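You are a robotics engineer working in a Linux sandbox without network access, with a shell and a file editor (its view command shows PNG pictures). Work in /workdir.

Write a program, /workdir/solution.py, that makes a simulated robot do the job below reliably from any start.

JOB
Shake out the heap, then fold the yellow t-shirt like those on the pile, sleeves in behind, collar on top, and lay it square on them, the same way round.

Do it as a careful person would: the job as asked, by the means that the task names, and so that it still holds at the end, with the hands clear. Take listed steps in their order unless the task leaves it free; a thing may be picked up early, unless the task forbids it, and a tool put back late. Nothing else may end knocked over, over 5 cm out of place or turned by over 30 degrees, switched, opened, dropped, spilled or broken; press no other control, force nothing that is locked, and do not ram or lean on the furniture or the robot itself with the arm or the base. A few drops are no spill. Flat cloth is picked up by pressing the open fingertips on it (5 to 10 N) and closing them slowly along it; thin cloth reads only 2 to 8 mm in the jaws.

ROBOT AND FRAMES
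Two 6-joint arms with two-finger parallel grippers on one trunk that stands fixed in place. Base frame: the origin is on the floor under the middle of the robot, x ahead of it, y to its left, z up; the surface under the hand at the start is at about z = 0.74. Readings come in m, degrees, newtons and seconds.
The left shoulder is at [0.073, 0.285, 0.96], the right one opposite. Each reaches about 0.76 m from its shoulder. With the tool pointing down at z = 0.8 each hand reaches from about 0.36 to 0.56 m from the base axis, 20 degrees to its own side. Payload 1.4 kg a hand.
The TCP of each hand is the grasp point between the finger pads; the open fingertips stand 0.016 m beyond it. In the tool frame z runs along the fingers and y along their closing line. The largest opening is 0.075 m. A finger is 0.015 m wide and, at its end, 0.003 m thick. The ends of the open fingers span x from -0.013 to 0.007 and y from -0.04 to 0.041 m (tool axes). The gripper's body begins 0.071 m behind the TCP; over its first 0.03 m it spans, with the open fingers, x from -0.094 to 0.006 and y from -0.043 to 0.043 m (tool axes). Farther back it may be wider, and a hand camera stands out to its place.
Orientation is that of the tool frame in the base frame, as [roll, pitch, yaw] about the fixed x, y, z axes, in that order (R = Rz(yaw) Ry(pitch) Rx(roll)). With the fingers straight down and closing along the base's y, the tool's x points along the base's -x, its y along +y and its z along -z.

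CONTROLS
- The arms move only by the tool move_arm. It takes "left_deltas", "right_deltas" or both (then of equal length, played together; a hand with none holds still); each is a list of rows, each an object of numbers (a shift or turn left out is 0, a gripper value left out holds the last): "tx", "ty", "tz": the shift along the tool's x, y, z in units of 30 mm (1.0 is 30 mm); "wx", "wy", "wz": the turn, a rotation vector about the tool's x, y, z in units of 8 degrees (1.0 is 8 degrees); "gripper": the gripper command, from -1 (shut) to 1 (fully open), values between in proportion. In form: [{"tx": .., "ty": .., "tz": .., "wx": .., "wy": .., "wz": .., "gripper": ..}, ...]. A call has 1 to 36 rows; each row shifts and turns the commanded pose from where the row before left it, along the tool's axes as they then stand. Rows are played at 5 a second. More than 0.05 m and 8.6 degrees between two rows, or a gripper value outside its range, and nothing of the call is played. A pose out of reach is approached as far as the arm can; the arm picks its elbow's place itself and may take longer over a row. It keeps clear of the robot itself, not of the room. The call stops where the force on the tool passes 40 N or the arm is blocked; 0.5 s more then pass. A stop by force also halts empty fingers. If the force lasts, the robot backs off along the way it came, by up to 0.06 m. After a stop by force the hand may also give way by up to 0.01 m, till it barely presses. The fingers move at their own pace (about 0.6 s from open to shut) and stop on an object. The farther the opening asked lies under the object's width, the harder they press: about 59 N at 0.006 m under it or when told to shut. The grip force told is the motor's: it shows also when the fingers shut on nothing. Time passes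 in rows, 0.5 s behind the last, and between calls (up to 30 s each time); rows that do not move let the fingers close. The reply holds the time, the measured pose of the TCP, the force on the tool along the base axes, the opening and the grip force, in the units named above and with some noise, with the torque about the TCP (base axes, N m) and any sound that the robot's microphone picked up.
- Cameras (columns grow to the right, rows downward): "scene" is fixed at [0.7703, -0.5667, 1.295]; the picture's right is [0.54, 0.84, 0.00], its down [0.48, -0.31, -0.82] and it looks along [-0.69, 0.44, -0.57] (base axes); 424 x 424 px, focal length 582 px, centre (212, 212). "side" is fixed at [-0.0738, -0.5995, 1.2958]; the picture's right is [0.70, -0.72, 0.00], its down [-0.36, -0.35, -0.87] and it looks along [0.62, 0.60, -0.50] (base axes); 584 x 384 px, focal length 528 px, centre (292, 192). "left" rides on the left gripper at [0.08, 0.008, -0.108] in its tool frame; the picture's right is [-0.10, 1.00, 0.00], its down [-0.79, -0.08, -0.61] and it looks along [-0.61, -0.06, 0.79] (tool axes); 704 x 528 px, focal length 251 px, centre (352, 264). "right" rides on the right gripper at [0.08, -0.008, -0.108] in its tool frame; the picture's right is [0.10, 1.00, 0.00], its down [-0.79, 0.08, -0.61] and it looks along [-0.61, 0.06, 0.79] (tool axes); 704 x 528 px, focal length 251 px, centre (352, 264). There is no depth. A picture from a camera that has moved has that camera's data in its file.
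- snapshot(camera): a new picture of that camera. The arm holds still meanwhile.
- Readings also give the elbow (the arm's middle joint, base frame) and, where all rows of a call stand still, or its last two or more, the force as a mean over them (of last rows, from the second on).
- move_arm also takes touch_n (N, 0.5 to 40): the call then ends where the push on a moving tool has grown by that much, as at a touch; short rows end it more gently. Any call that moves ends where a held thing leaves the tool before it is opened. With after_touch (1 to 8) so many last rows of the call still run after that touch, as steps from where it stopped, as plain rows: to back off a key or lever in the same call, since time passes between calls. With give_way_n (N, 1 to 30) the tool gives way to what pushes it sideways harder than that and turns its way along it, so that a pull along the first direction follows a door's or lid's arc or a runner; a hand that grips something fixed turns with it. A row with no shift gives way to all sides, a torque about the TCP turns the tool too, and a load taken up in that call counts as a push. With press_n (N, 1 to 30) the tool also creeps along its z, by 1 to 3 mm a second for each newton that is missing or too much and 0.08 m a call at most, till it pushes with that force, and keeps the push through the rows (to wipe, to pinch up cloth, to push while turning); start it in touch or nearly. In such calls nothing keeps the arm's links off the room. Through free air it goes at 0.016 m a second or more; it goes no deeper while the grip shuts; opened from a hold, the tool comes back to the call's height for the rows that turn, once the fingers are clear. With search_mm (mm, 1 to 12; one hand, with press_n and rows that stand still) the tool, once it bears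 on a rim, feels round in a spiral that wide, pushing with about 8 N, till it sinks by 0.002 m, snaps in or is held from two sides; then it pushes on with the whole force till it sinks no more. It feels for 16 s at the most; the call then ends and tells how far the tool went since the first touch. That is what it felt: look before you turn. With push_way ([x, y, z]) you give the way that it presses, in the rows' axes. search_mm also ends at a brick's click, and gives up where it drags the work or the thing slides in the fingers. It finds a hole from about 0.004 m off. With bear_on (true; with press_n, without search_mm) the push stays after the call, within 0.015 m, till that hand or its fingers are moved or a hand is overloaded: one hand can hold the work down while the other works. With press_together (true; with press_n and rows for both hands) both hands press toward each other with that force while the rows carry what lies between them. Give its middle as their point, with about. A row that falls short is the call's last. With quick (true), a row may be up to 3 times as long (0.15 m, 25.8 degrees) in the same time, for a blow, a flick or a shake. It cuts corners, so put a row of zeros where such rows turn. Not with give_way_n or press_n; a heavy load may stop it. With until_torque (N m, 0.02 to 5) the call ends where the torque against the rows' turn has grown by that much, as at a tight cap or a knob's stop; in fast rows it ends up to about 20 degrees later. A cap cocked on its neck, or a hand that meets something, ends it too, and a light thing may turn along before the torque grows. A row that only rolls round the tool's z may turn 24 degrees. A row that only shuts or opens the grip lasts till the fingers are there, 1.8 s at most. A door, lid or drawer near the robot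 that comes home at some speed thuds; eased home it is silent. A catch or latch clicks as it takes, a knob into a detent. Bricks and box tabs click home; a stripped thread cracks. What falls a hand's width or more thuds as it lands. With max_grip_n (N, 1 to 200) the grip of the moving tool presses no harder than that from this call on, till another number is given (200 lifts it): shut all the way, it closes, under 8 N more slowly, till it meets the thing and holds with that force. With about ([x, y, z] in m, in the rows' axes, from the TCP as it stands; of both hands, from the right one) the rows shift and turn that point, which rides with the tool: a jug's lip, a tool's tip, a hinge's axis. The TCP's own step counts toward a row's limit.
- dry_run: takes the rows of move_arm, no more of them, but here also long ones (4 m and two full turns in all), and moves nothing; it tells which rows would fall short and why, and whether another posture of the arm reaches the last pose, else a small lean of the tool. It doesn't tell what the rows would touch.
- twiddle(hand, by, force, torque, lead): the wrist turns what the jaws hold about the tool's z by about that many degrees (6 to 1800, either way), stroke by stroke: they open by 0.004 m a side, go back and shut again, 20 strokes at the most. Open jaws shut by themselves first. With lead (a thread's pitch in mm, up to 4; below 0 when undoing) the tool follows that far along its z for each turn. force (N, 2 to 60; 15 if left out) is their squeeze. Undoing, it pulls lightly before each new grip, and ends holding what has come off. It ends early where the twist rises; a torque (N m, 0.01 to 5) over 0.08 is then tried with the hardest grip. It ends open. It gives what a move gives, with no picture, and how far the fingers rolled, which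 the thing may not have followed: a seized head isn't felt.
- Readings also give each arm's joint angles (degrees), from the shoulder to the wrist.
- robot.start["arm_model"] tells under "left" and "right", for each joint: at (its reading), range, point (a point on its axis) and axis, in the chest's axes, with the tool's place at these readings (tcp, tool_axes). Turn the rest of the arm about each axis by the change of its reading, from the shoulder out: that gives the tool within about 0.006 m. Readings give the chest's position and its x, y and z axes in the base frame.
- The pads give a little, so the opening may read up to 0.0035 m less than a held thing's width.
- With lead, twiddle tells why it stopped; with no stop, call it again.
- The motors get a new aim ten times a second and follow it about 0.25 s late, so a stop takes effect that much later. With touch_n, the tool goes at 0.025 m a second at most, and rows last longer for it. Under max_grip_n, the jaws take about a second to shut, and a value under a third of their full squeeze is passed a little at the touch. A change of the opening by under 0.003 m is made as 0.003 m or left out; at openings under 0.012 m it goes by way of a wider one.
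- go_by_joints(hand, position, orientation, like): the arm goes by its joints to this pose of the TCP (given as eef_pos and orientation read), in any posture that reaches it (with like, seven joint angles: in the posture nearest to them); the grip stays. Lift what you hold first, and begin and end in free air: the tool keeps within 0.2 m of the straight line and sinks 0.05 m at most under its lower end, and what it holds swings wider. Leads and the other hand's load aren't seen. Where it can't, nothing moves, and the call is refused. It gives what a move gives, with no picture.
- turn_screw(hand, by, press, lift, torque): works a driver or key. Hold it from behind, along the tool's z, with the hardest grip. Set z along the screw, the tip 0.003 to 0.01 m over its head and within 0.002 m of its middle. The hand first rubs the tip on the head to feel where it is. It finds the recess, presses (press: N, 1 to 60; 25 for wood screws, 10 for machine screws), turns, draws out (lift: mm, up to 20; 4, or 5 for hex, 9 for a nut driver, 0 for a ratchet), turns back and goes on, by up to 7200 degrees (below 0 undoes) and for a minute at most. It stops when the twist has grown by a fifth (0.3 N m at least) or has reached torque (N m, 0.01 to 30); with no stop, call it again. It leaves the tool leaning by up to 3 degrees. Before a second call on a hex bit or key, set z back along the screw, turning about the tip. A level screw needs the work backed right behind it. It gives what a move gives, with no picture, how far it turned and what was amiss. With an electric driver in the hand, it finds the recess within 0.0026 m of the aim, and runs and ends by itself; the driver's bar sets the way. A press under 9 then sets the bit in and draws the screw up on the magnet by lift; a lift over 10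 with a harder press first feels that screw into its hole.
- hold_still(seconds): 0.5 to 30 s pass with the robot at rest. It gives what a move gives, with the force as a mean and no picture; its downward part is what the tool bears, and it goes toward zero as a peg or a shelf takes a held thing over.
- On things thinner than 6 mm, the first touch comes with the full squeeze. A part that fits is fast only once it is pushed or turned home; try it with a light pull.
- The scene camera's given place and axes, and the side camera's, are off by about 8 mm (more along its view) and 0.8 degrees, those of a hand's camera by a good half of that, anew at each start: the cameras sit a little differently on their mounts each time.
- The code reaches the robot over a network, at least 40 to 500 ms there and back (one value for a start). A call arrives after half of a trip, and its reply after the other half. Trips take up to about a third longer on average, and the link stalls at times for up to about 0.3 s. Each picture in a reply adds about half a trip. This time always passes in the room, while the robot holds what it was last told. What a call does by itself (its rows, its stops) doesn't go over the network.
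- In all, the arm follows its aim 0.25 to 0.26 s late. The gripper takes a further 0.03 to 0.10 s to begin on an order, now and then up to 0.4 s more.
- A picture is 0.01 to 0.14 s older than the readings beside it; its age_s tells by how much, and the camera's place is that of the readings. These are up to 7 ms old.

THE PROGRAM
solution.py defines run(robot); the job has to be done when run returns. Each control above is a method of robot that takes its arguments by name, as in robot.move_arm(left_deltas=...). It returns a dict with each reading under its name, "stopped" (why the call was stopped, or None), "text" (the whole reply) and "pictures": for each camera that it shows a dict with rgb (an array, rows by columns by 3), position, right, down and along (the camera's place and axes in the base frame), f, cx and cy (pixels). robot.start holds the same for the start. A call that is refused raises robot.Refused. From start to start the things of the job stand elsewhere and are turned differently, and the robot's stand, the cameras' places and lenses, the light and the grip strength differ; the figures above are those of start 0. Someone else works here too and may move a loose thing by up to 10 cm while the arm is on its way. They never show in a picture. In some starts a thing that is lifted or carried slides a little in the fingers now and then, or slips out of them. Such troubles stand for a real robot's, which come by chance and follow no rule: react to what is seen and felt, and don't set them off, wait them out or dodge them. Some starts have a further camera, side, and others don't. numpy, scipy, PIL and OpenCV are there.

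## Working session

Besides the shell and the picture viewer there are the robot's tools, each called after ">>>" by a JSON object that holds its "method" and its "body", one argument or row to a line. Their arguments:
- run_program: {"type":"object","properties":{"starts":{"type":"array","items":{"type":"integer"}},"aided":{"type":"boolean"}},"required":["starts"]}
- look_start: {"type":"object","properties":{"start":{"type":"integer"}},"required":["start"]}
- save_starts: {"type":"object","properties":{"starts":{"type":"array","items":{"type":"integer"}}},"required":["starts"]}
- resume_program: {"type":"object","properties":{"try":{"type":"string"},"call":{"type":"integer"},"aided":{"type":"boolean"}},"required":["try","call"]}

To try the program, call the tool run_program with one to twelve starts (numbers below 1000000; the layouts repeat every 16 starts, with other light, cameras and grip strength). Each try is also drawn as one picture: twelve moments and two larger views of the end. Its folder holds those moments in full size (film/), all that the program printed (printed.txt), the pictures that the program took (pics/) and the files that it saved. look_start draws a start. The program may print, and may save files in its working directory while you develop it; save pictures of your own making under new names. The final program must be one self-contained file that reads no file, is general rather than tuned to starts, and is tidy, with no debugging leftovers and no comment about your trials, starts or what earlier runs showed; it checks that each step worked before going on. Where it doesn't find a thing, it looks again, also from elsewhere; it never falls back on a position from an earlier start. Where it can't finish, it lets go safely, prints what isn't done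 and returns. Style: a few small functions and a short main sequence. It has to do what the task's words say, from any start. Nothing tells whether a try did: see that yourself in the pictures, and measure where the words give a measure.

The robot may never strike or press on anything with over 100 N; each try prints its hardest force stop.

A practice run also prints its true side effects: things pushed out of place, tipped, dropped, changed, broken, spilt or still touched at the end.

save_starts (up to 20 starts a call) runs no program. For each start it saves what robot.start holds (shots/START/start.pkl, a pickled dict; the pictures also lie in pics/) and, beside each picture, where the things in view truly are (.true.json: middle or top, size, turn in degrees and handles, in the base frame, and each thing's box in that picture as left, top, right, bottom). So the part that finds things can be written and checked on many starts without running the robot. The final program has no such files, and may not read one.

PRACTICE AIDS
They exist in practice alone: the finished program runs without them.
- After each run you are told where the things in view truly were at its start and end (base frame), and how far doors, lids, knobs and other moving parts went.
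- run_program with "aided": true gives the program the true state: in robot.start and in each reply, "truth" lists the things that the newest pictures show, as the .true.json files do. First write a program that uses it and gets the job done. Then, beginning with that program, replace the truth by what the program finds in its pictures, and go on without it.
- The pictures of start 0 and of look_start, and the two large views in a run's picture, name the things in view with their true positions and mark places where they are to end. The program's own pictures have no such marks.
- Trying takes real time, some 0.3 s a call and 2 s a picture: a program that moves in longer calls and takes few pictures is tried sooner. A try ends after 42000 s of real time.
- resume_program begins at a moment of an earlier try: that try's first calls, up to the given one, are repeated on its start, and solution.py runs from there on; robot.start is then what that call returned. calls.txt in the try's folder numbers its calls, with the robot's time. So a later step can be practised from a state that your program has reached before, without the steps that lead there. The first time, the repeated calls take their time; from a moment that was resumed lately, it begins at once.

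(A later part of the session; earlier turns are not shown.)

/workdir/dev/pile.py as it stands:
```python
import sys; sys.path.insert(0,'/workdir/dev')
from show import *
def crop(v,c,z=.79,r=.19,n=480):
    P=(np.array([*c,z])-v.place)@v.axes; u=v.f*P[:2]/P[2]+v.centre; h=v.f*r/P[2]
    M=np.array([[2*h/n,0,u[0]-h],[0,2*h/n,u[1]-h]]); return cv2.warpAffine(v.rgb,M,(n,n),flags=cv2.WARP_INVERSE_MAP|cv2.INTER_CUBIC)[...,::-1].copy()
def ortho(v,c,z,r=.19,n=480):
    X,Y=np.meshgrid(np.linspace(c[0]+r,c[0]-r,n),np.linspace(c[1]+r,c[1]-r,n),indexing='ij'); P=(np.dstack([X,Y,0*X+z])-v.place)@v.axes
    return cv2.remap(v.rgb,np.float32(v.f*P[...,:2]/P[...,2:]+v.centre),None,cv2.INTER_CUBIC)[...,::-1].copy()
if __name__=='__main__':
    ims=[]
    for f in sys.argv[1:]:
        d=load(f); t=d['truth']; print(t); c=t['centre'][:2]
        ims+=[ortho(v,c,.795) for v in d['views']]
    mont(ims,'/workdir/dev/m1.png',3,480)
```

```bash
cd /workdir && cat src/a_head.py src/b_arm.py src/c_calib.py
```

```text
"""Shake out a crumpled t-shirt, fold it and lay it on the pile of folded ones."""
import itertools
from collections import namedtuple

import cv2
import numpy as np
from scipy.ndimage import distance_transform_edt, map_coordinates
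from scipy.optimize import least_squares
from scipy.spatial import cKDTree
from scipy.spatial.transform import Rotation

cv2.setNumThreads(1)

HANDS = ("left", "right")
TABLE = 0.74
WIDE_OPEN = 0.075


# ---------------------------------------------------------------- the arms
# A pose is [x, y, z, tilt, side, roll]: the point between the fingertips, the outward tilt
# of the hand in the plane of its arm, and the angles of the last two joints.

SHOULDER = {"left": np.array([0.06, 0.3, 0.96]), "right": np.array([0.06, -0.3, 0.96])}
DOWN = np.diag([-1.0, 1.0, -1.0])
UPPER_ARM, FOREARM, FOREARM_BEND = 0.264, 0.2522, 13.76
TCP_TO_TIP, WRIST_TO_TIP = np.array([-0.003, 0.0, 0.016]), np.array([0.041, 0.0, 0.182])
JOINT_LOW = np.array([-140, -80, 35, -83, -80, -113])
JOINT_HIGH = np.array([140, 112, 165, 83, 80, 113])


def turn(axis, degrees):
    c, s = np.cos(np.radians(degrees)), np.sin(np.radians(degrees))
    return np.array({"x": [[1, 0, 0], [0, c, -s], [0, s, c]],
                     "y": [[c, 0, s], [0, 1, 0], [-s, 0, c]],
                     "z": [[c, -s, 0], [s, c, 0], [0, 0, 1]]}[axis])


def heading(v):
    return np.degrees(np.arctan2(v[1], v[0]))


def links(q):
    """Upper arm, forearm and hand as vectors in the arm's plane, and the tool's axes."""
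    wrist = turn("y", q[1] + q[2] + q[3] - 180)
    axes = wrist @ turn("x", q[4]) @ turn("z", q[5]) @ DOWN
    return (turn("y", q[1])[:, 2] * UPPER_ARM, turn("y", q[1] + q[2] - FOREARM_BEND)[:, 2] * FOREARM,
            axes @ WRIST_TO_TIP - 0.074 * wrist[:, 2], axes)


def tool_at(hand, q):
    upper, fore, rest, axes = links(q)
    plane = turn("z", q[0])
    return SHOULDER[hand] + plane @ (upper + fore + rest + [0.02, 0, 0]), plane @ axes


def sag(q):
    """How far the joints give under the arm's weight, in degrees."""
    upper, fore, rest = (v[0] for v in links(q)[:3])
    return np.array([0, 1.05 * upper + 0.67 * fore + 0.3 * rest, 0.67 * fore + 0.3 * rest, 1.6 * rest, 0, 0])


def joints_for(hand, pose):
    """Joint angles for a pose; an arm that is too short for it comes out overstretched."""
    tilt, side, roll = pose[3:]
    rest = links([0, 0, 0, 180 - tilt, side, roll])[2]
    x, y, z = pose[:3] - SHOULDER[hand]
    out = np.sqrt(max(x * x + y * y - rest[1] ** 2, 1e-6))
    r, z = out - 0.02 - rest[0], z - rest[2]
    straight = (r * r + z * z - UPPER_ARM ** 2 - FOREARM ** 2) / (2 * UPPER_ARM * FOREARM)
    elbow = np.arccos(np.clip(straight, -1, 1)) - max(straight - 1, 0)
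    q1 = heading([z, r]) - heading([UPPER_ARM + FOREARM * np.cos(elbow), FOREARM * np.sin(elbow)])
    q2 = np.degrees(elbow) + FOREARM_BEND
    return np.array([heading([x, y]) - heading([out, rest[1]]), q1, q2, 180 - tilt - q1 - q2, side, roll])


def pose_of(hand, position, axes):
    plane = turn("z", -heading(position - axes @ WRIST_TO_TIP - SHOULDER[hand])) @ axes
    tilt, side = heading([-plane[2, 2], plane[0, 2]]), np.degrees(np.arcsin(plane[1, 2]))
    roll = heading(((turn("y", -tilt) @ turn("x", side)).T @ plane @ DOWN)[:, 0])
    return np.array([*position, tilt, side, roll])


def in_reach(hand, pose):
    q = joints_for(hand, pose)
    return bool(np.all((q > JOINT_LOW) & (q < JOINT_HIGH)))


def within_reach(hand, pose):
    """The pose, with the hand tilted just as far as the arm needs."""
    tilted = (pose + np.array([0, 0, 0, more, 0, 0]) for more in sorted(range(-30, 50), key=abs))
    return next((one for one in tilted if in_reach(hand, one)), np.array(pose, float))


View = namedtuple("View", "rgb place axes f centre")


class Interrupted(Exception):
    """A move was stopped, or a step did not have its effect."""


class Empty(Interrupted):
    """The cloth is not in the fingers."""


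class Rig:
    """The robot, moved and read in true coordinates."""

    def __init__(self, robot):
        self.robot, self.reading = robot, robot.start
        self.errors = {hand: np.zeros(12) for hand in HANDS}   # joint zeros, camera shift, camera turn
        self.opening = dict.fromkeys(HANDS, WIDE_OPEN)
        self.mount, self.adrift = {}, False
        self.take_over()

    def read_tool(self, hand):
        axes = Rotation.from_euler("xyz", self.reading[hand + "_orientation"], degrees=True).as_matrix()
        return self.reading[hand + "_eef_pos"] + axes @ TCP_TO_TIP, axes

    def read_joints(self, hand):
        return joints_for(hand, pose_of(hand, *self.read_tool(hand)))

    def true_tool(self, hand):
        q = self.read_joints(hand)
        return tool_at(hand, q + sag(q) + self.errors[hand][:6])

    def width(self, hand):
        return self.reading[hand + "_gripper_width"]

    def take_over(self):
        """Go on from where the hands have got to."""
        self.command = {hand: self.read_tool(hand) for hand in HANDS}
        self.pose = {hand: pose_of(hand, *self.true_tool(hand)) for hand in HANDS}

    def anchor(self):
        """A stop leaves the commanded poses in doubt; set them to those that are read."""
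        self.wait(0.5)
        self.take_over()
        self.adrift = False
        for hand in HANDS:
            try:
                self.robot.go_by_joints(hand=hand, position=self.reading[hand + "_eef_pos"], like=self.reading[hand + "_joint angles"],
                                        orientation=self.reading[hand + "_orientation"])
            except self.robot.Refused as refusal:
                LOG(self, 'anchor refused', refusal)
                self.adrift = True

    def interrupt(self, reason):
        self.anchor()
        raise Interrupted(reason)

    def as_read(self, hand, q):
        return q - sag(q) - self.errors[hand][:6]

    def command_for(self, hand, pose):
        return tool_at(hand, self.as_read(hand, joints_for(hand, within_reach(hand, pose))))

    def rows_to(self, step, quick):
        """Rows for one step, for both hands, as many as its speed and the robot's limits ask for."""
        goal = {hand: within_reach(hand, step[hand]) if hand in step else self.pose[hand] for hand in HANDS}
        opening = {hand: step.get(hand + "_opening", self.opening[hand]) for hand in HANDS}
        farthest = max(np.linalg.norm(goal[hand][:3] - self.pose[hand][:3]) for hand in HANDS)
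        least = max(step.get("rows", 1), int(np.ceil(farthest / (0.2 * step.get("speed", 0.7 if quick else 0.24)))))
        for count in range(least, least + 40):
            rows, ends, fits = {hand: [] for hand in HANDS}, dict(self.command), True
            for hand, part in itertools.product(HANDS, np.arange(1, count + 1) / count):
                here, axes = ends[hand]
                if hand in step:
                    ends[hand] = self.command_for(hand, self.pose[hand] + part * (goal[hand] - self.pose[hand]))
                shift = (axes.T @ (ends[hand][0] - ends[hand][1] @ TCP_TO_TIP - here) + TCP_TO_TIP) / 0.03
                spin = Rotation.from_matrix(axes.T @ ends[hand][1]).as_rotvec(degrees=True) / 8
                grip = (self.opening[hand] + part * (opening[hand] - self.opening[hand])) / 0.0375 - 1
                if "rows" not in step:
                    grip = opening[hand] / 0.0375 - 1
                fits &= max(np.linalg.norm(shift) / 1.65, np.linalg.norm(spin) / 1.06) < (3 if quick else 1)
                rows[hand].append(dict(zip(("tx", "ty", "tz", "wx", "wy", "wz", "gripper"),
                                           map(float, [*shift, *spin, np.clip(grip, -1, 1)]))))
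            if fits:
                self.command, self.pose, self.opening = ends, goal, opening
                return rows
        raise Interrupted("no smooth way to that pose")

    def move(self, *steps, quick=False):
        """Play steps such as dict(left=pose, right_opening=0.04, speed=0.1) one after the other."""
        if self.adrift:
            self.anchor()
        parts = [self.rows_to(step, quick) for step in steps]
        rows = {hand: sum((part[hand] for part in parts), []) for hand in HANDS}
        for first in range(0, len(rows["left"]), 36):
            self.reading = self.robot.move_arm(**{hand + "_deltas": rows[hand][first:first + 36] for hand in HANDS},
                                               **({"quick": True} if quick else {}))
            short = [line for line in self.reading["text"].splitlines() if "out of reach" in line]
            if self.reading["stopped"] or short:
                self.interrupt(self.reading["stopped"] or short[0])
        if max(np.linalg.norm(self.read_tool(hand)[0] - self.command[hand][0]) for hand in HANDS) > 0.045:
            self.interrupt("a hand did not get to its place")

    def wait(self, seconds):
        self.reading = self.robot.hold_still(seconds=seconds)

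    def snapshot(self, hand):
        """A picture with the joint angles and the camera's nominal place on the hand."""
        picture = self.robot.snapshot(camera=hand)["pictures"][hand]
        position, axes = self.read_tool(hand)
        if hand not in self.mount:
            camera = np.stack([picture[key] for key in ("right", "down", "along")], 1)
            self.mount[hand] = axes.T @ (picture["position"] - position), Rotation.from_matrix(axes.T @ camera).as_matrix()
        return hand, self.read_joints(hand), picture

    def camera(self, hand, q, errors):
        position, axes = tool_at(hand, q + sag(q) + errors[:6])
        place, camera = self.mount[hand]
        return (position + axes @ (place + errors[6:9]),
                axes @ Rotation.from_rotvec(errors[9:], degrees=True).as_matrix() @ camera)

    def view(self, shot):
        hand, q, picture = shot
        return View(picture["rgb"], *self.camera(hand, q, self.errors[hand]), picture["f"],
                    np.array([picture["cx"], picture["cy"]]) - 0.5)

    def see(self, hand):
        return self.view(self.snapshot(hand))


# ---------------------------------------------------------------- self-calibration

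ERROR_SPREAD = np.array([1.5, 0.4, 0.4, 2, 2, 2.5] + [0.004] * 3 + [0.3] * 3)
GRIPPER_OUTLINE = np.array([[-0.33, -0.24], [-0.9, 0.3], [-0.62, 0.8], [-0.5, 1.1], [0.5, 1.1], [0.62, 0.8],
                            [0.9, 0.3], [0.33, -0.24], [0.13, -0.2], [0.13, 0.25], [-0.13, 0.25], [-0.13, -0.2]])


def gripper_mask(view):
    """The part of a hand camera's picture that its own open gripper may cover."""
    mask = np.zeros(view.rgb.shape[:2], np.uint8)
    return cv2.fillPoly(mask, [np.int32(GRIPPER_OUTLINE * view.f + view.centre)], 1) > 0


def landmarks(view):
    grey = cv2.cvtColor(view.rgb, cv2.COLOR_RGB2GRAY)
    sift = cv2.SIFT_create(1200, contrastThreshold=0.02, enable_precise_upscale=True)
    points, looks = sift.detectAndCompute(grey, np.uint8(~gripper_mask(view)))
    if len(points) < 2:
        return np.zeros((2, 2)), np.zeros((2, 128), np.float32)
    return (np.array([p.pt for p in points]) - view.centre) / view.f, np.sqrt(looks / looks.sum(1, keepdims=True))


def shared_rays(a, b, most=60):
    """Rays to the landmarks that two pictures share."""
    distance = np.sqrt(np.maximum(2 - 2 * a[1] @ b[1].T, 0))
    best, nearest = distance.argmin(1), np.partition(distance, 1, axis=1)
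    sure = (nearest[:, 0] < 0.75 * nearest[:, 1]) & (distance.argmin(0)[best] == np.arange(len(best)))
    pairs = np.hstack([a[0][sure], b[0][best[sure]]])
    if len(pairs) < 15:
        return pairs[:0]
    fitting = cv2.findEssentialMat(pairs[:, :2].copy(), pairs[:, 2:].copy(), np.eye(3), cv2.RANSAC, 0.999, 0.004)[1]
    if fitting is None or fitting.sum() < 12:
        return pairs[:0]
    return np.random.default_rng(0).permutation(pairs[fitting.ravel() > 0])[:most]


def fit_errors(rig, shots):
    """Find the joint zeros and camera mounts under which the rays of all pictures meet."""
    marks = [landmarks(rig.view(shot)) for shot in shots]
    found = [(i, j, shared_rays(marks[i], marks[j])) for i, j in itertools.combinations(range(len(shots)), 2)]
    first, second = (np.concatenate([np.full(len(f[2]), f[k]) for f in found]) for k in (0, 1))
    pairs = np.vstack([f[2] for f in found])
    rays = [np.c_[pairs[:, k:k + 2], np.ones(len(pairs))] for k in (0, 2)]

    def misses(x, scale):
        errors = dict(zip(HANDS, x.reshape(2, 12) * ERROR_SPREAD))
        places, axes = map(np.array, zip(*(rig.camera(hand, q, errors[hand]) for hand, q, _ in shots)))
        a, b = np.einsum("nij,nj->ni", axes[first], rays[0]), np.einsum("nij,nj->ni", axes[second], rays[1])
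        base = places[second] - places[first]
        across_a, across_b = np.cross(base, a), np.cross(base, b)
        miss = (across_a * b).sum(1) / np.sqrt((across_a ** 2 + across_b ** 2).sum(1)) / scale
        return np.r_[0.3 * miss / np.sqrt(1 + miss ** 2 / 4), x]

    x = np.zeros(24)
    for scale in (0.03, 0.008, 0.002):
        x = least_squares(misses, x, args=(scale,), max_nfev=8).x
    rig.errors = dict(zip(HANDS, x.reshape(2, 12) * ERROR_SPREAD))
    return int(np.sum(np.abs(misses(x, 0.002)[:-24]) < 0.4))


SURVEY = [([0.31, 0.30, 1.19, 55, 0, -30], [0.31, -0.30, 1.19, 55, 0, 0]),
          ([0.44, 0.02, 0.955, 15, 0, 50], [0.42, -0.42, 0.955, 10, 0, 55]),
          ([0.27, -0.05, 0.915, 20, -15, 70], [0.27, -0.50, 0.915, 20, -15, 60]),
          ([0.43, 0.11, 1.14, 40, -25, 20], [0.43, -0.275, 1.14, 40, -25, 20]),
          ([0.28, 0.225, 0.905, 10, 20, -30], [0.29, -0.165, 0.925, 10, 20, -30]),
          ([0.475, 0.25, 0.905, 25, 15, -55], [0.475, -0.145, 0.945, 30, 15, -55]),
          ([0.27, 0.06, 1.135, 27, 11, -110], [0.30, -0.425, 1.115, 22, 26, -110])]


def calibrate(rig):
    shots = [rig.snapshot(hand) for hand in HANDS]
    for poses in SURVEY:
        rig.move(dict(zip(HANDS, poses)))
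        shots += [rig.snapshot(hand) for hand in HANDS]
    agreeing = fit_errors(rig, shots)
    for hand in HANDS:
        rig.pose[hand] = pose_of(hand, *rig.true_tool(hand))
    return agreeing
```

```bash
cd /workdir && cat src/d_see.py src/e_scene.py
```

```text
# ---------------------------------------------------------------- seeing
# Places on the table are complex numbers x + iy. Pictures are redrawn as maps of the table top,
# whose rows run along x and whose columns run along y.

CELL, MAP_CORNER, MAP_SHAPE = 0.002, -0.8j, (400, 620)
MAP = MAP_CORNER + CELL * (np.arange(MAP_SHAPE[0])[:, None] + 1j * np.arange(MAP_SHAPE[1]))


def towards(degrees):
    return np.exp(1j * np.radians(degrees))


def read_map(values, places):
    cells = (np.ravel(places) - MAP_CORNER) / CELL
    return map_coordinates(values, [cells.real, cells.imag], np.float32, order=1, mode="nearest").reshape(np.shape(places))


def disc(diameter):
    return cv2.getStructuringElement(cv2.MORPH_ELLIPSE, (2 * round(diameter / CELL / 2) + 1,) * 2)


def largest_patch(mask):
    count, labels, stats, _ = cv2.connectedComponentsWithStats(np.uint8(mask), connectivity=4)
    return labels == 1 + stats[1:, cv2.CC_STAT_AREA].argmax() if count > 1 else np.zeros(mask.shape, bool)


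def yellow(rgb):
    hue, saturation, value = cv2.split(cv2.cvtColor(cv2.GaussianBlur(rgb, (3, 3), 0), cv2.COLOR_RGB2HSV))
    return (hue >= 11) & (hue <= 29) & (saturation > 135) & (value > 25)


def pink(rgb):
    red, green, blue = cv2.split(np.log(cv2.GaussianBlur(np.float32(rgb), (3, 3), 0) + 8))
    return (red - green > 0.2) & (red + blue - 2 * green > 0.3) & (red > 4)


def table_map(view, height=TABLE + 0.003):
    """The picture as seen from above at this height, and where the table is really in sight."""
    seen = np.float32((np.dstack([MAP.real, MAP.imag, np.full(MAP_SHAPE, height)]) - view.place) @ view.axes)
    pixels = np.float32(view.f * seen[..., :2] / np.maximum(seen[..., 2:], 1e-3) + view.centre)
    free = np.uint8(~gripper_mask(view) | (view.rgb.max(2) > 110) | yellow(view.rgb) | pink(view.rgb))
    free = cv2.erode(free, np.ones((5, 5)))
    return cv2.remap(view.rgb, pixels, None, cv2.INTER_LINEAR), cv2.remap(free, pixels, None, cv2.INTER_NEAREST) > 0


def mosaic(maps):
    """One map out of several, each filling the gaps of those before it."""
    whole = np.zeros(MAP_SHAPE + (3,), np.uint8)
    for rgb, seen in maps[::-1]:
        whole[seen] = rgb[seen]
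    return whole


def bare_table(rgb, seen):
    """The plain, pale ground round the shirt, with the shirt's own place."""
    light = np.log(cv2.GaussianBlur(np.float32(rgb), (0, 0), 1.2) + 8)
    even = cv2.morphologyEx(light, cv2.MORPH_GRADIENT, np.ones((5, 5))).max(2) < 0.12
    plain = cv2.morphologyEx(np.uint8(seen & even & (np.ptp(light, axis=2) < 0.4) & (rgb.max(2) > 90)),
                             cv2.MORPH_OPEN, disc(0.05))
    return largest_patch(plain | cv2.dilate(np.uint8(largest_patch(yellow(rgb) & seen)), disc(0.05)))


def trace(corners, step=0.004):
    """Evenly spaced points along a line that runs anticlockwise, over their outward normals."""
    length = np.r_[0, np.cumsum(abs(np.diff(corners)))]
    along = np.arange(step / 2, length[-1], step)
    ahead = np.interp(along + step, length, corners) - np.interp(along - step, length, corners)
    return np.array([np.interp(along, length, corners), -1j * ahead / np.maximum(abs(ahead), 1e-9)])


def outline(mask):
    contours = cv2.findContours(np.uint8(mask), cv2.RETR_EXTERNAL, cv2.CHAIN_APPROX_NONE)[0]
    columns, rows = max(contours, key=len)[:, 0].T
    corners = np.convolve(np.pad(MAP[rows, columns], (2, 3), "wrap"), np.ones(5) / 5, "valid")
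    points, normals = trace(corners, 0.003)
    return np.array([points + normals * CELL / 2, normals])


class Fit(namedtuple("Fit", "origin way share")):
    """Where a pattern lies and points, and what share of it was found there."""

    def at(self, points):
        return self.origin + self.way * points

    def own(self, places):
        return (places - self.origin) / self.way


def match(edge, pattern, headings=(-180, 180)):
    """Lay a pattern, or a part of one, on an outline so that as much of it as possible coincides."""
    def spread(points, normals):
        return np.c_[points.real, points.imag, 0.012 * normals.real, 0.012 * normals.imag]

    def guess(way):
        i, j = np.nonzero((edge[1, ::2, None] * np.conj(way * pattern[1, ::2])).real > 0.92)
        votes = edge[0, ::2][i] - way * pattern[0, ::2][j]
        low = edge[0].mean() - 0.6 - 0.6j
        tally = np.histogram2d((votes - low).real, (votes - low).imag, 200, [[0, 1.2]] * 2)[0]
        tally = cv2.GaussianBlur(tally, (0, 0), 1.0)
        return Fit(low + 0.006 * (complex(*np.unravel_index(tally.argmax(), tally.shape)) + 0.5 + 0.5j), way, tally.max())

    def refine(fit):
        for scale in np.geomspace(0.015, 0.005, 8):
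            points = fit.at(pattern[0])
            distance, nearest = tree.query(spread(points, fit.way * pattern[1]))
            goals, normals = edge[:, nearest]
            weight, middle = 1 / (1 + (distance / scale) ** 2), points.mean()
            terms = (np.array([1 + 0 * points, 1j + 0 * points, 1j * (points - middle), goals - points]) * normals.conj()).real
            x, y, spin = np.linalg.lstsq((terms[:3] * weight).T, terms[3] * weight, rcond=0.003)[0]
            fit = Fit(middle + (fit.origin - middle) * np.exp(1j * spin) + x + 1j * y, fit.way * np.exp(1j * spin),
                      np.mean(1 / (1 + (distance / 0.01) ** 4)))
        return fit

    tree = cKDTree(spread(*edge))
    guesses = sorted(map(guess, towards(np.arange(*headings, 6))), key=lambda fit: -fit.share)
    fits = [fit if abs(fit.way - first.way) < 0.35 else fit._replace(share=0) for first in guesses[:10] for fit in [refine(first)]]
    return max(fits, key=lambda fit: fit.share)


# ---------------------------------------------------------------- the shirt's pattern
# From between the collar's tips; real parts point away from the hem, imaginary parts to the left.

NECK, SHOULDER_END, SLEEVE_END = -0.017 + 0.066j, -0.046 + 0.137j, -0.109 + 0.246j
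CUFF_END, ARMPIT, HEM_END = -0.194 + 0.198j, -0.18 + 0.163j, -0.42 + 0.155j
COLLAR = [NECK.conjugate(), -0.052j, -0.009 - 0.03j, -0.011, -0.009 + 0.03j, 0.052j, NECK]
SLEEVE = [SHOULDER_END, SLEEVE_END, CUFF_END, ARMPIT]


def mirrored(corners):
    return list(np.conj(corners[::-1]))


def both_sides(side):
    return trace(mirrored(side) + COLLAR + side + [np.conj(side[-1])])


HALF_LENGTH, HALF_WIDTH = 0.215, 0.084
FLANK = [-0.21 + 0.16j, -0.38 + 0.155j]
FLAT = np.hstack([trace([SHOULDER_END.conjugate()] + COLLAR + [SHOULDER_END]), trace(FLANK), trace(mirrored(FLANK))])
LEFT_TOP = trace(COLLAR + SLEEVE)
RIGHT_TOP = trace(mirrored(SLEEVE) + COLLAR)
HEM = trace([HEM_END + 0.12 + 0.004j, HEM_END, HEM_END.conjugate(), HEM_END.conjugate() + 0.12 - 0.004j])
STRIP = both_sides([-0.027 + 1j * HALF_WIDTH, -0.42 + 0.08j])
FOLDED = both_sides([-0.022 + 0.087j, -0.208 + 0.085j, -0.215 + 0.05j])


def stray(edge, fit, pattern):
    """The greatest distance between an outline and a pattern laid on it."""
    distances = abs(edge[0][:, None] - fit.at(pattern[0]))
    return max(distances.min(0).max(), distances.min(1).max())


def neckline(rgb, shirt):
    """The deep round seam that only the collar's front has: how dark it shows, and its centre."""
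    light = np.log(cv2.GaussianBlur(np.float32(rgb[..., :2]).sum(2), (0, 0), 0.6) + 8)
    light[~yellow(rgb)] = np.nan
    centres = shirt.at(np.arange(-0.03, 0.026, 0.0015)[:, None] + 1j * np.arange(-0.036, 0.037, 0.0015)).ravel()
    arcs = -shirt.way * np.arange(0.035, 0.066, 0.0025)[:, None] * towards(np.linspace(-60, 60, 48))
    rings = read_map(light, centres[:, None, None] + arcs)
    darker = np.nan_to_num((rings[:, :-4] + rings[:, 4:]) / 2 - rings[:, 2:-2])
    all_along = np.sort(darker.reshape(len(centres), -1, 6, 8).mean(3))[..., 1].max(1)
    return all_along.max(), centres[all_along.argmax()]


# ---------------------------------------------------------------- the table and what is on it

PILE_TOP = TABLE + 0.042
OVER_PILE = {"left": [0.27, 0.06, 1.135, 27, 11, -110], "right": [0.30, -0.425, 1.115, 22, 26, -110]}
OVER_SHIRT = [0.38, -0.04, 1.115, 28, -30, 105]
PARKED = {"left": np.array([0.3, 0.33, 1.05, 15, 0, 0]), "right": np.array([0.26, -0.55, 1.05, 15, 0, 0])}


def flat(position):
    return complex(*position[:2])


def unit(way):
    return way / abs(way)


def area(mask):
    return mask.sum() * CELL ** 2


def distance_to(mask):
    """Distance to a region of the map; below zero within it."""
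    return CELL * (distance_transform_edt(~mask) - distance_transform_edt(mask))


class Scene:
    """What the hand cameras have shown of the table."""

    def __init__(self):
        self.bare, self.pile, self.obstacles = np.zeros(MAP_SHAPE, bool), None, []

    def look(self, rig):
        """Find the shirt and the pile, from other places too if need be."""
        for shift in ([0, 0], [0.05, 0.06], [0.03, -0.06]):
            aside = np.r_[shift, 0, 0, 0, 0]
            rig.move(*travel(rig, self, {hand: OVER_PILE[hand] + aside for hand in HANDS}, WIDE_OPEN))
            over_pile, right = rig.see("left"), rig.see("right")
            rig.move({"left": OVER_SHIRT + aside})
            if self.find([right, rig.see("left"), over_pile]):
                return self.map_free_room()
        raise Interrupted("the yellow t-shirt or the pile is not in sight")

    def find(self, views):
        self.views, self.maps = views, [table_map(view) for view in views]
        self.seen_by = {"right": largest_patch(yellow(mosaic(self.maps))),
                        "left": largest_patch(yellow(mosaic(self.maps[1:] + self.maps[:1])))}
        self.shirt = self.seen_by["left"] & self.seen_by["right"]
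        top = largest_patch(pink(self.at_height(PILE_TOP - 0.007)))
        if area(top) > 0.028:
            self.pile = match(outline(top), FOLDED)
        return self.pile is not None and area(self.shirt) > 0.005

    def at_height(self, height):
        return mosaic([table_map(view, height) for view in self.views[::-1]])

    def map_free_room(self):
        self.bare |= np.any([bare_table(*one) for one in self.maps], 0)
        beside = self.pile.own(MAP) + HALF_LENGTH / 2
        self.to_pile = distance_to((abs(beside.real) < 0.115) & (abs(beside.imag) < 0.1))
        free = cv2.morphologyEx(np.uint8(self.bare | (self.to_pile < 0.05)), cv2.MORPH_CLOSE, disc(0.02))
        in_the_way = cv2.morphologyEx(free, cv2.MORPH_OPEN, disc(0.12)) == 0
        self.to_things = distance_to(in_the_way & (MAP.real > 0.3) & (MAP.imag < 0.25))
        to_edge = distance_to(in_the_way & (MAP.real <= 0.3))
        self.crowding = np.max([0 * to_edge, 0.015 - self.to_things, 0.4 * (0.01 - to_edge), 0.015 - self.to_pile], 0)
        self.obstacles = [(self.to_pile, PILE_TOP, 0), (self.to_things, 1.0, 0.25)]

    def collar(self, shirt):
        """The place between the collar's tips, or None unless the collar shows its front."""
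        darkness, centres = map(np.array, zip(*(neckline(rgb, shirt) for rgb, _ in self.maps)))
        LOG(RIG[0], 'neckline', darkness)
        if darkness.mean() > 0.037:
            below = centres[darkness > 0.037].mean() - 0.045 * shirt.way
            return self.edge_from("right", below, shirt.way) + 0.011 * shirt.way

    def edge_from(self, hand, inside, way):
        """Where a line from within the shirt leaves it, as this hand's camera sees it."""
        line = inside + way * np.arange(0, 0.3, 0.001)
        return line[np.argmax(read_map(np.float32(self.seen_by[hand]), line) < 0.5)]

    def on_cloth(self, place):
        inner = MAP[cv2.erode(np.uint8(self.shirt), disc(0.02)) > 0]
        return inner[abs(inner - place).argmin()]

    def awkward(self, hand, places):
        """By how much places on the table lie too near or too far for a pinch of this hand."""
        away = abs(places - flat(SHOULDER[hand]))
        return np.max([0 * away, away - 0.605, 0.17 - away, 2 * (0.22 - places.real),
                       2 * (0.04 - read_map(self.to_pile, places)), 0.04 - read_map(self.to_things, places)], 0)

    def best_place(self, shape, aim, touched, far):
        """Where a shape lies free, with its touched places handy and its far place within the left hand's reach."""
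        origins = (np.arange(0.19, 0.355, 0.01)[:, None] + 1j * np.arange(-0.5, 0, 0.01)).reshape(-1, 1, 1)
        turns = np.arange(-30, 31, 5)[:, None]

        def at(points):
            return origins + towards(aim + turns) * np.atleast_1d(points)

        rim = trace(np.r_[shape, shape[0]], 0.04)[0]
        excess = [0.8 * read_map(self.crowding, at(np.r_[rim, (rim[::3] + rim.mean()) / 2, rim.mean()])),
                  np.maximum(abs(at(far) - flat(SHOULDER["left"])) - 0.7, 0), 2 * np.maximum(0.22 - at(far).real, 0),
                  *(self.awkward(hand, at(touched[hand])) for hand in HANDS)]
        cost = sum((part ** 2).sum(2) for part in excess)
        cost += (0.0005 * turns.T) ** 2 + (0.05 * abs(origins[:, 0] - 0.22 + 0.2j)) ** 2
        i, j = np.unravel_index(cost.argmin(), cost.shape)
        return Fit(origins[i, 0, 0], towards(aim + turns[j, 0]), cost.min())


# ---------------------------------------------------------------- postures
# Each arm is covered with balls (x, y, z, radius) in the axes of its upper arm, forearm, wrist and tool.

BALLS = [np.array(part) for part in (
    [[0, 0, 0.1, 0.06], [0, 0, 0.167, 0.057], [0, 0, 0.231, 0.07]],
    [[-0.06, 0, 0.033, 0.104], [0, 0, 0.14, 0.056], [-0.007, 0, 0.206, 0.058], [0.006, 0, 0.252, 0.063]],
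    [[0.066, 0, -0.076, 0.047]],
    [[-0.012, 0, -0.025, 0.034], [-0.002, 0.03, -0.07, 0.019], [-0.002, -0.03, -0.07, 0.019], [-0.077, 0.024, -0.082, 0.026],
     [-0.077, -0.024, -0.082, 0.026], [-0.055, 0, -0.17, 0.042], [0.09, 0, -0.138, 0.019], [0.027, 0, -0.143, 0.021]])]
RADII = np.vstack(BALLS)[:, 3]
OF_HAND, BEHIND_FINGERS = slice(8, None), slice(9, None)


def balls(hand, q):
    upper, fore, rest, axes = links(q)
    frames = [(0, turn("y", q[1])), (upper, turn("y", q[1] + q[2] - FOREARM_BEND)),
              (upper + fore, turn("y", q[1] + q[2] + q[3] - 180)), (upper + fore + rest, axes)]
    centres = np.vstack([origin + part[:, :3] @ frame.T for part, (origin, frame) in zip(BALLS, frames)])
    return SHOULDER[hand] + (centres + [0.02, 0, 0]) @ turn("z", q[0]).T


def from_trunk(x, y, z):
    """Distance from the beam that carries the arms, and from their two posts."""
    ahead, above = x - 0.159, abs(z - 0.83) - 0.027
    beam = np.linalg.norm(np.maximum([ahead, abs(y) - 0.44, above], 0), axis=0) + np.minimum(np.maximum(ahead, above), 0) * (abs(y) < 0.44)
    return np.minimum(beam, np.linalg.norm([x - 0.054, abs(y) - 0.3, np.maximum(z - 0.977, 0)], axis=0) - 0.06)


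def strain(rig, scene, joints):
    """By how much the arms go beyond their ranges, into each other and into the things around, in metres."""
    left, right = (balls(hand, rig.as_read(hand, joints[hand])) for hand in HANDS)
    between = np.linalg.norm(left[:, None] - right, axis=2) - RADII[:, None] - RADII
    trunk = from_trunk(*np.vstack([left[OF_HAND], right[OF_HAND]]).T) - np.tile(RADII[OF_HAND], 2)
    tight = np.r_[-between.ravel(), 0.025 - trunk]
    x, y, z = np.vstack([balls(hand, joints[hand])[BEHIND_FINGERS] for hand in HANDS]).T
    things = [np.maximum(read_map(distance, x + 1j * y) + slope * (z - TABLE), z - top)
              for distance, top, slope in scene.obstacles]
    room = np.min(things + [z - TABLE - 0.01], 0) - np.tile(RADII[BEHIND_FINGERS], 2)
    beyond = [0.002 * (np.maximum(JOINT_LOW - q, q - JOINT_HIGH) + 1.5) for q in joints.values()]
    return np.maximum(0, np.concatenate([np.maximum(tight, 0.08 * (tight + 0.02)), 0.002 - room, *beyond]))


def pointing(closing, lean=0):
    """Axes of a hand that closes along one way and leans from the vertical by a vector in degrees."""
    leaning = Rotation.from_rotvec([np.imag(lean), -np.real(lean), 0], degrees=True).as_matrix()
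    return leaning @ turn("z", np.angle(closing, deg=True) - 90) @ DOWN


def postures(rig, scene, places, height, wanted, before=None):
    """Poses with the fingertips at these places and as near the wanted axes as the arms and the room allow.

    They follow on from the poses before; without those, they are for a pinch, with both fingertips level.
    """
    tips = {hand: np.array([place.real, place.imag, z]) for (hand, place), z in zip(places.items(), np.broadcast_to(height, len(places)))}
    first = np.array([(before[hand] if before else within_reach(hand, pose_of(hand, tips[hand], wanted[hand])))[3:]
                      for hand in tips])
    ideal = np.array([wanted[hand] for hand in tips])

    def poses(change):
        return {hand: np.r_[tips[hand], angles] for hand, angles in zip(tips, first + change.reshape(-1, 3))}

    def misses(change):
        joints = {hand: joints_for(hand, pose) for hand, pose in {**rig.pose, **poses(change)}.items()}
        axes = np.array([tool_at(hand, joints[hand])[1] for hand in tips])
        twist = axes[:, 0, 1] * ideal[:, 1, 1] - axes[:, 1, 1] * ideal[:, 0, 1]
        return np.r_[300 * strain(rig, scene, joints), 30 * (not before) * axes[:, 2, 1], (axes - ideal).ravel(), 3 * twist, 0.008 * change]

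    tried = []
    for tilt in (0, 25, -20):
        tried.append(least_squares(misses, np.tile([tilt, 0.0, 0.0], len(tips)), x_scale=15.0, max_nfev=30, xtol=1e-3, ftol=1e-3))
        found = min(tried, key=lambda one: one.cost)
        if np.abs(found.fun[:-13 * len(tips)]).max() < 1.5:
            break
    else:
        LOG(rig, 'strained', bool(before), np.round(list(places.values()), 3), np.round(height, 3), np.abs(found.fun).argmax(), np.abs(found.fun).max().round(1), found.x)
        if not before and np.abs(found.fun[:-13 * len(tips)]).max() > 3:
            raise Interrupted("out of reach")
    return poses(found.x)


def travel(rig, scene, goal, opening):
    """Steps that take empty hands to these poses: both at once, or one first if that keeps them clearer."""
    def tightness(route):
        worst, here = 0, rig.pose
        for stop in route:
            there = {**here, **stop}
            for part in np.linspace(0.1, 1, 10):
                poses = {hand: within_reach(hand, here[hand] + part * (there[hand] - here[hand])) for hand in HANDS}
                worst = max(worst, strain(rig, scene, {hand: joints_for(hand, poses[hand]) for hand in HANDS}).max())
            here = there
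        return worst + 0.005 * len(route)

    routes = [[goal]] + [[{hand: poses[hand]}, goal] for poses in (goal, PARKED) for hand in goal]
    first, *rest = min(routes, key=tightness)
    return [{**first, **{hand + "_opening": opening for hand in goal}}, *rest]
```

```bash
cd /workdir && cat dev/dbg.py dev/exp10.py dev/exp8.py; cat dev/flow.sh dev/seq.py; sh dev/flow.sh 043; sh dev/flow.sh 040
```

```text
# ================= dev only
import pickle, time, traceback, os
LOGF = open('log.txt', 'w', buffering=1); T0 = time.time(); DUMPN = [0]; TRUTH = [None]; RIG = [None]; CALLF = open('calls.pkl', 'wb')
np.set_printoptions(precision=3, suppress=True, linewidth=170)
def LOG(rig, *a): print(('%6.1f %5.0f ' % (rig.reading['t'], time.time() - T0) + ' '.join(map(str, a))).replace('np.float64', ''), file=LOGF)
def tshirt(r):
    for t in r.get('truth') or []:
        if t['name'].startswith('yellow'): return t
class Spy:
    def __init__(s, robot): s.r = robot; s.n = 0
    def __getattr__(s, k):
        v = getattr(s.r, k)
        if k in ('start', 'Refused'): return v
        def f(**kw):
            out = v(**kw); s.n += 1; TRUTH[0] = tshirt(out) or TRUTH[0]
            if k != 'snapshot':
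                pickle.dump((s.n, k, kw, {a: b for a, b in out.items() if a != 'pictures'}, dict(RIG[0].command), dict(RIG[0].pose)), CALLF); CALLF.flush()
            return out
        return f
def DUMP(rig, tag, views=(), fixed=False):
    DUMPN[0] += 1; name = 'd%02d_%s' % (DUMPN[0], tag); ims = []
    if fixed:
        for c in ('scene', 'side'):
            try: s = rig.robot.snapshot(camera=c); cv2.imwrite(name + '_' + c + '.jpg', s['pictures'][c]['rgb'][..., ::-1])
            except Exception: pass
    t = TRUTH[0]
    if views: pickle.dump(dict(views=[(cv2.imencode('.png', v.rgb)[1],) + tuple(v[1:]) for v in views], truth=t, errors=rig.errors, mount=rig.mount, pose=rig.pose), open(name + '.pkl', 'wb'))
    LOG(rig, name, 'call', rig.robot.n, *(('open', t['lies_open'], 'own', t['own_corners'], 'neck', t['neck'], 'top', t['top_z']) if t else ()))
V = {}
import glob, re
def calls_of(d):
    fh = open(d + '/calls.pkl', 'rb'); L = []
    try:
        while 1: L.append(pickle.load(fh))
    except Exception: return L
def load_dump(f):
    d = pickle.load(open(f, 'rb')); d['views'] = [View(cv2.imdecode(v[0], 1), *v[1:]) for v in d['views']]; return d
def resumed(rig):
    """Rebuild rig and scene at the moment that was resumed."""
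    st = rig.robot.start; here = os.path.basename(os.getcwd()); k = re.search(r'start(\d+)', here).group(1)
    for d in sorted(glob.glob('/workdir/runs/*_start' + k + '*')):
        if d.endswith(here) or not os.path.exists(d + '/calls.pkl'): continue
        c = [c for c in calls_of(d) if len(c) > 5 and abs(c[3]['t'] - st['t']) < 0.15 and np.abs(np.subtract(c[3]['left_eef_pos'] + c[3]['right_eef_pos'], list(st['left_eef_pos']) + list(st['right_eef_pos']))).max() < 0.002]
        if c: break
    else: raise RuntimeError('no such moment %s %s' % (st['t'], here))
    c = c[0]; rig.command, rig.pose = c[4], c[5]; scene = Scene(); fresh = False
    rig.opening = {h: (c[2][h + '_deltas'][-1]['gripper'] + 1) * .0375 for h in HANDS}
    if os.path.exists(d + '/scene0.pkl'): scene, rig.errors, rig.mount = (lambda s, e, m: ((scene.__dict__.update(s), scene)[1], e, m))(*pickle.load(open(d + '/scene0.pkl', 'rb')))
    for line in open(d + '/log.txt'):
        m = re.search(r'(d\d+_after\S*) call (\d+)', line)
        if m and int(m.group(2)) <= c[0] + 1:
            D = load_dump(d + '/' + m.group(1) + '.pkl'); rig.errors, rig.mount = D['errors'], D['mount']; scene.find(D['views']); scene.map_free_room(); fresh = int(m.group(2)) == c[0] + 1; TRUTH[0] = D['truth']
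    pickle.dump((dict(bare=scene.bare, pile=scene.pile and tuple(scene.pile)), rig.errors, rig.mount), open('scene0.pkl', 'wb'))
    if type(scene.pile) is tuple: scene.pile = Fit(*scene.pile)
    LOG(rig, 'resumed', d, c[0], fresh)
    if not fresh: scene.look(rig)
    return scene
def variant(table):
    n = int(os.path.basename(os.getcwd())[:3]); V.update(table.get(n, {})); return n
NAMES = dict(shake_out='shake', spread_by_sleeves='sleeves', lay_flat='flat', fold_sides='sides', fold_onto_pile='pile', take_off_pile='off')
def PEEK(rig, tag):
    if not V.get('peek'): return
    DUMPN[0] += 1
    for c in ('left', 'right', 'scene', 'side'):
        try: cv2.imwrite('p%02d_%s_%s.jpg' % (DUMPN[0], tag, c), rig.robot.snapshot(camera=c)['pictures'][c]['rgb'][..., ::-1])
        except Exception: pass
    WHERE(rig, tag, False)
def WHERE(rig, tag, snap=True):
    if snap: rig.robot.snapshot(camera='right')
    l, r = (rig.true_tool(h)[0] for h in HANDS); t = TRUTH[0]; w = unit(flat(l - r)) / 1j
    f = lambda p: (lambda o: '(%d,%d,%d)' % (1e3 * o.real, 1e3 * o.imag, 1e3 * (p[2] - (l + r)[2] / 2)))((flat(p) - flat(l + r) / 2) / w)
    if t: LOG(rig, 'where', tag, 'span %d dz %d' % (1e3 * abs(flat(l - r)), 1e3 * (l - r)[2]), 'neck', f(t['neck']), 'own', *map(f, t['own_corners']))
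def TRYHANG(rig, hold):
    h0, s0, sw = hold.height, hold.span, dict(hold.sideways)
    def go(tag, dz=0, ds=0, l=0, r=0):
        hold.span = s0 + ds; hold.sideways = dict(left=sw['left'] - l, right=sw['right'] + r)
        hold.move({**hold.step(hold.middle, hold.way, h0 + np.array([dz, -dz]) / 2), 'rows': 3}, {'rows': 2}); WHERE(rig, tag)
    go('dz+15', dz=.015); go('back'); go('l+10', l=10); go('r+10', r=10); go('span-20', ds=-.02); go('back'); hold.height = h0
def ENOUGH(rig, step): return rig.reading['t'] > dict(fold_onto_pile=720, fold_sides=680, lay_flat=620, spread_by_sleeves=570, take_off_pile=350, shake_out=480)[step.__name__]
def run(robot):
    rig = RIG[0] = Rig(Spy(robot))
    try:
        LOG(rig, 'cal', calibrate(rig)); print(work(rig, Scene()))
    except Exception as e:
        LOG(rig, traceback.format_exc()); print(repr(e)[:150])

def main(rig):
    n = variant(eval(open('/workdir/dev/variant.txt').read()))
    scene = resumed(rig); LOG(rig, V)
    done = [None]
    for k in range(V.get('steps', 1)):
        step = next_step(scene, done)
        if step is None or step[0].__name__ in V.get('not', ('shake_out', 'take_off_pile')): break
        step[0](rig, scene, V.get('failed', 0), *step[1:])
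        done.append(step[0]); scene.look(rig); DUMP(rig, 'after_' + NAMES[step[0].__name__], scene.views)
    LOG(rig, next_step(scene, [None]) and 'more')
def run(robot):
    rig = RIG[0] = Rig(Spy(robot))
    try: main(rig)
    except Exception as e:
        LOG(rig, traceback.format_exc()); print(repr(e)[:150])
#!/bin/bash
cd /workdir; for d in runs/$1_*; do echo -n "${d:14} "; grep -E "_after_|INTERR|again|pile stray|Error" $d/log.txt | sed -E 's/.*d([0-9]+)_after_(\S+) .*/\1\2/; s/.*INTERRUPTED (Interrupted)?(.{0,90}).*/[\2]/; s/.*pile stray (\S+).*/(\1)/; s/.*again/+/' | tr '\n' ' '; tail -1 $d/log.txt | cut -c1-13; done
"""seq.py RUN [-k=kinds] : all states after steps -> dev/m1.png"""
import sys; sys.path.insert(0,'/workdir/dev')
from pile import *
import re,os
ims=[];labs=[]; COL=[(255,0,0),(255,200,0),(0,0,255),(255,0,255)]
opt=dict(a[1:].split('=') for a in sys.argv[1:] if a[0]=='-'); kinds=opt.get('k','shake|sleeves')
for d in sum((sorted(glob.glob('/workdir/runs/%s*'%d)) for d in sys.argv[1:] if d[0]!='-'),[]):
    k=re.search(r'start(\d+)',d).group(1); txt=open(d+'/log.txt').read(); ms=list(re.finditer(r'(d\d+_after_(\S+)) ',txt))
    for m,n in zip(ms,ms[1:]+[None]):
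        if not re.fullmatch(kinds,m.group(2)): continue
        D=load(d+'/'+m.group(1)+'.pkl'); t=D['truth']; im=mosaic([table_map(v) for v in D['views']])[...,::-1].copy(); seg=txt[m.end():n and n.start()]
        if t:
            for p,c in zip(t['own_corners'],COL): q=(complex(*p[:2])-MAP_CORNER)/CELL; cv2.circle(im,(int(q.imag),int(q.real)),3,c,-1)
        nk=re.search(r'neckline \[(.*?)\]',seg); sh=re.search(r'near (\S+) \S+ far (\S+) \S+ top (\S+)',seg)
        ims.append(im[60:370,80:500][::-1,::-1].copy()); labs.append('%s %s%s>%s'%(k,m.group(1)[1:3],m.group(2)[:2],n and n.group(2)[:2])+(' n%d'%(1e3*np.mean(list(map(float,nk.group(1).split())))) if nk else '')+(' '+'/'.join(x[2:] for x in sh.groups()) if sh else ''))
mont(ims,'/workdir/dev/m1.png',min(len(ims),int(opt.get('c',7))),int(opt.get('w',275)),labs)
40 01None 04shake 05sleeves 08shake 11shake 14shake 17shake  545.0  7712 
41 01None 04shake 07shake 10shake 11sleeves 14shake 15flat  497.5  6480 
42 01None 04shake 05sleeves 08shake 11shake 12sleeves 15shake  541.9  7638 
43 01None 04shake 05sleeves 06flat 07sides 08pile (0.021) 09off 12shake 15shake 16flat  609.3  7951 
44 01None [('stopped in row 8 (right hand): the held thing left the tool; the commanded pose is now t] 02shake! 05shake 08shake 09sleeves 10flat 13shake [Empty()] 14sleeves! 15sleeves  528.5  7091 
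45 01None 04shake 05sleeves 06flat 09shake 12shake 15shake  526.9  7354 
46 01None 04shake 05sleeves 08shake 09sleeves 10flat 11sides 12pile (0.018)  526.1  6894 
47 01None 04shake 05sleeves 06flat [('stopped in row 4 (left hand): the held thing left the tool; the commanded pose is now th] 07sleeves! [('stopped in row 7 (left hand): the held thing left the tool; the commanded pose is now th] 08sleeves! [Empty()] 09sleeves! 12shake 13sleeves 14flat 15sides  606.9  7230 
48 01None 04shake 05flat 06sleeves 09shake 12shake 13sleeves  508.3  7019 
49 01None 04shake 07shake 10shake 11flat 14shake  537.1  7049 
50 01None 04shake 05sleeves 06flat 07sides 08pile (0.031) 09off [('out of reach')] 11shake! 14shake 15flat  587.3  7726 
51 01None 04shake 05flat 06sleeves 07flat 08sides 09pile (0.021)  371.3  4679 
28 01None 04shake 07shake 10shake 11sleeves 12flat  419.6  3595 
29 01None 04shake 05sleeves 08shake 11shake 14shake 15sleeves 16flat  513.2  4103 
30 01None 04shake 05sleeves 06flat 07sides 08pile (0.026) 09off [('out of reach')] 11shake!  399.6  3483 
31 01None [Empty()] 02shake! 05shake 06sleeves 07flat 08sides 09pile (0.028) 10off 13shake  441.8  3414 
32 01None 04shake 05sleeves 06flat 07sides 08pile (0.030)  335.9  3031 
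33 01None 04shake 07shake 10shake 11sleeves 12flat 13sleeves [('stopped in row 5 (left hand): the arm was blocked (arm near the other arm); the commande] 14flat! 15flat  488.4  3658 
34 01None 04shake 05sleeves 06flat 09shake 12shake 13sleeves  434.9  3724 
35 01None 04shake 05sleeves 06flat 07sides 08pile (0.020) 09off 12shake 13sleeves  499.5  4040 
36 01None 04shake 05sleeves 08shake 09flat 10sides 11pile (0.021)  399.7  3312 
37 01None 04shake 05sleeves 06flat 07sides 08pile (0.025) 09off 12shake  420.2  3656 
38 01None 04shake 05sleeves 06flat 07sides 08pile (0.025) 09off 12shake 13sleeves 14flat 15sides 16pile (0.037)  602.4  4527 
39 01None 04shake 07shake 10shake 13shake  398.6  3475 
```

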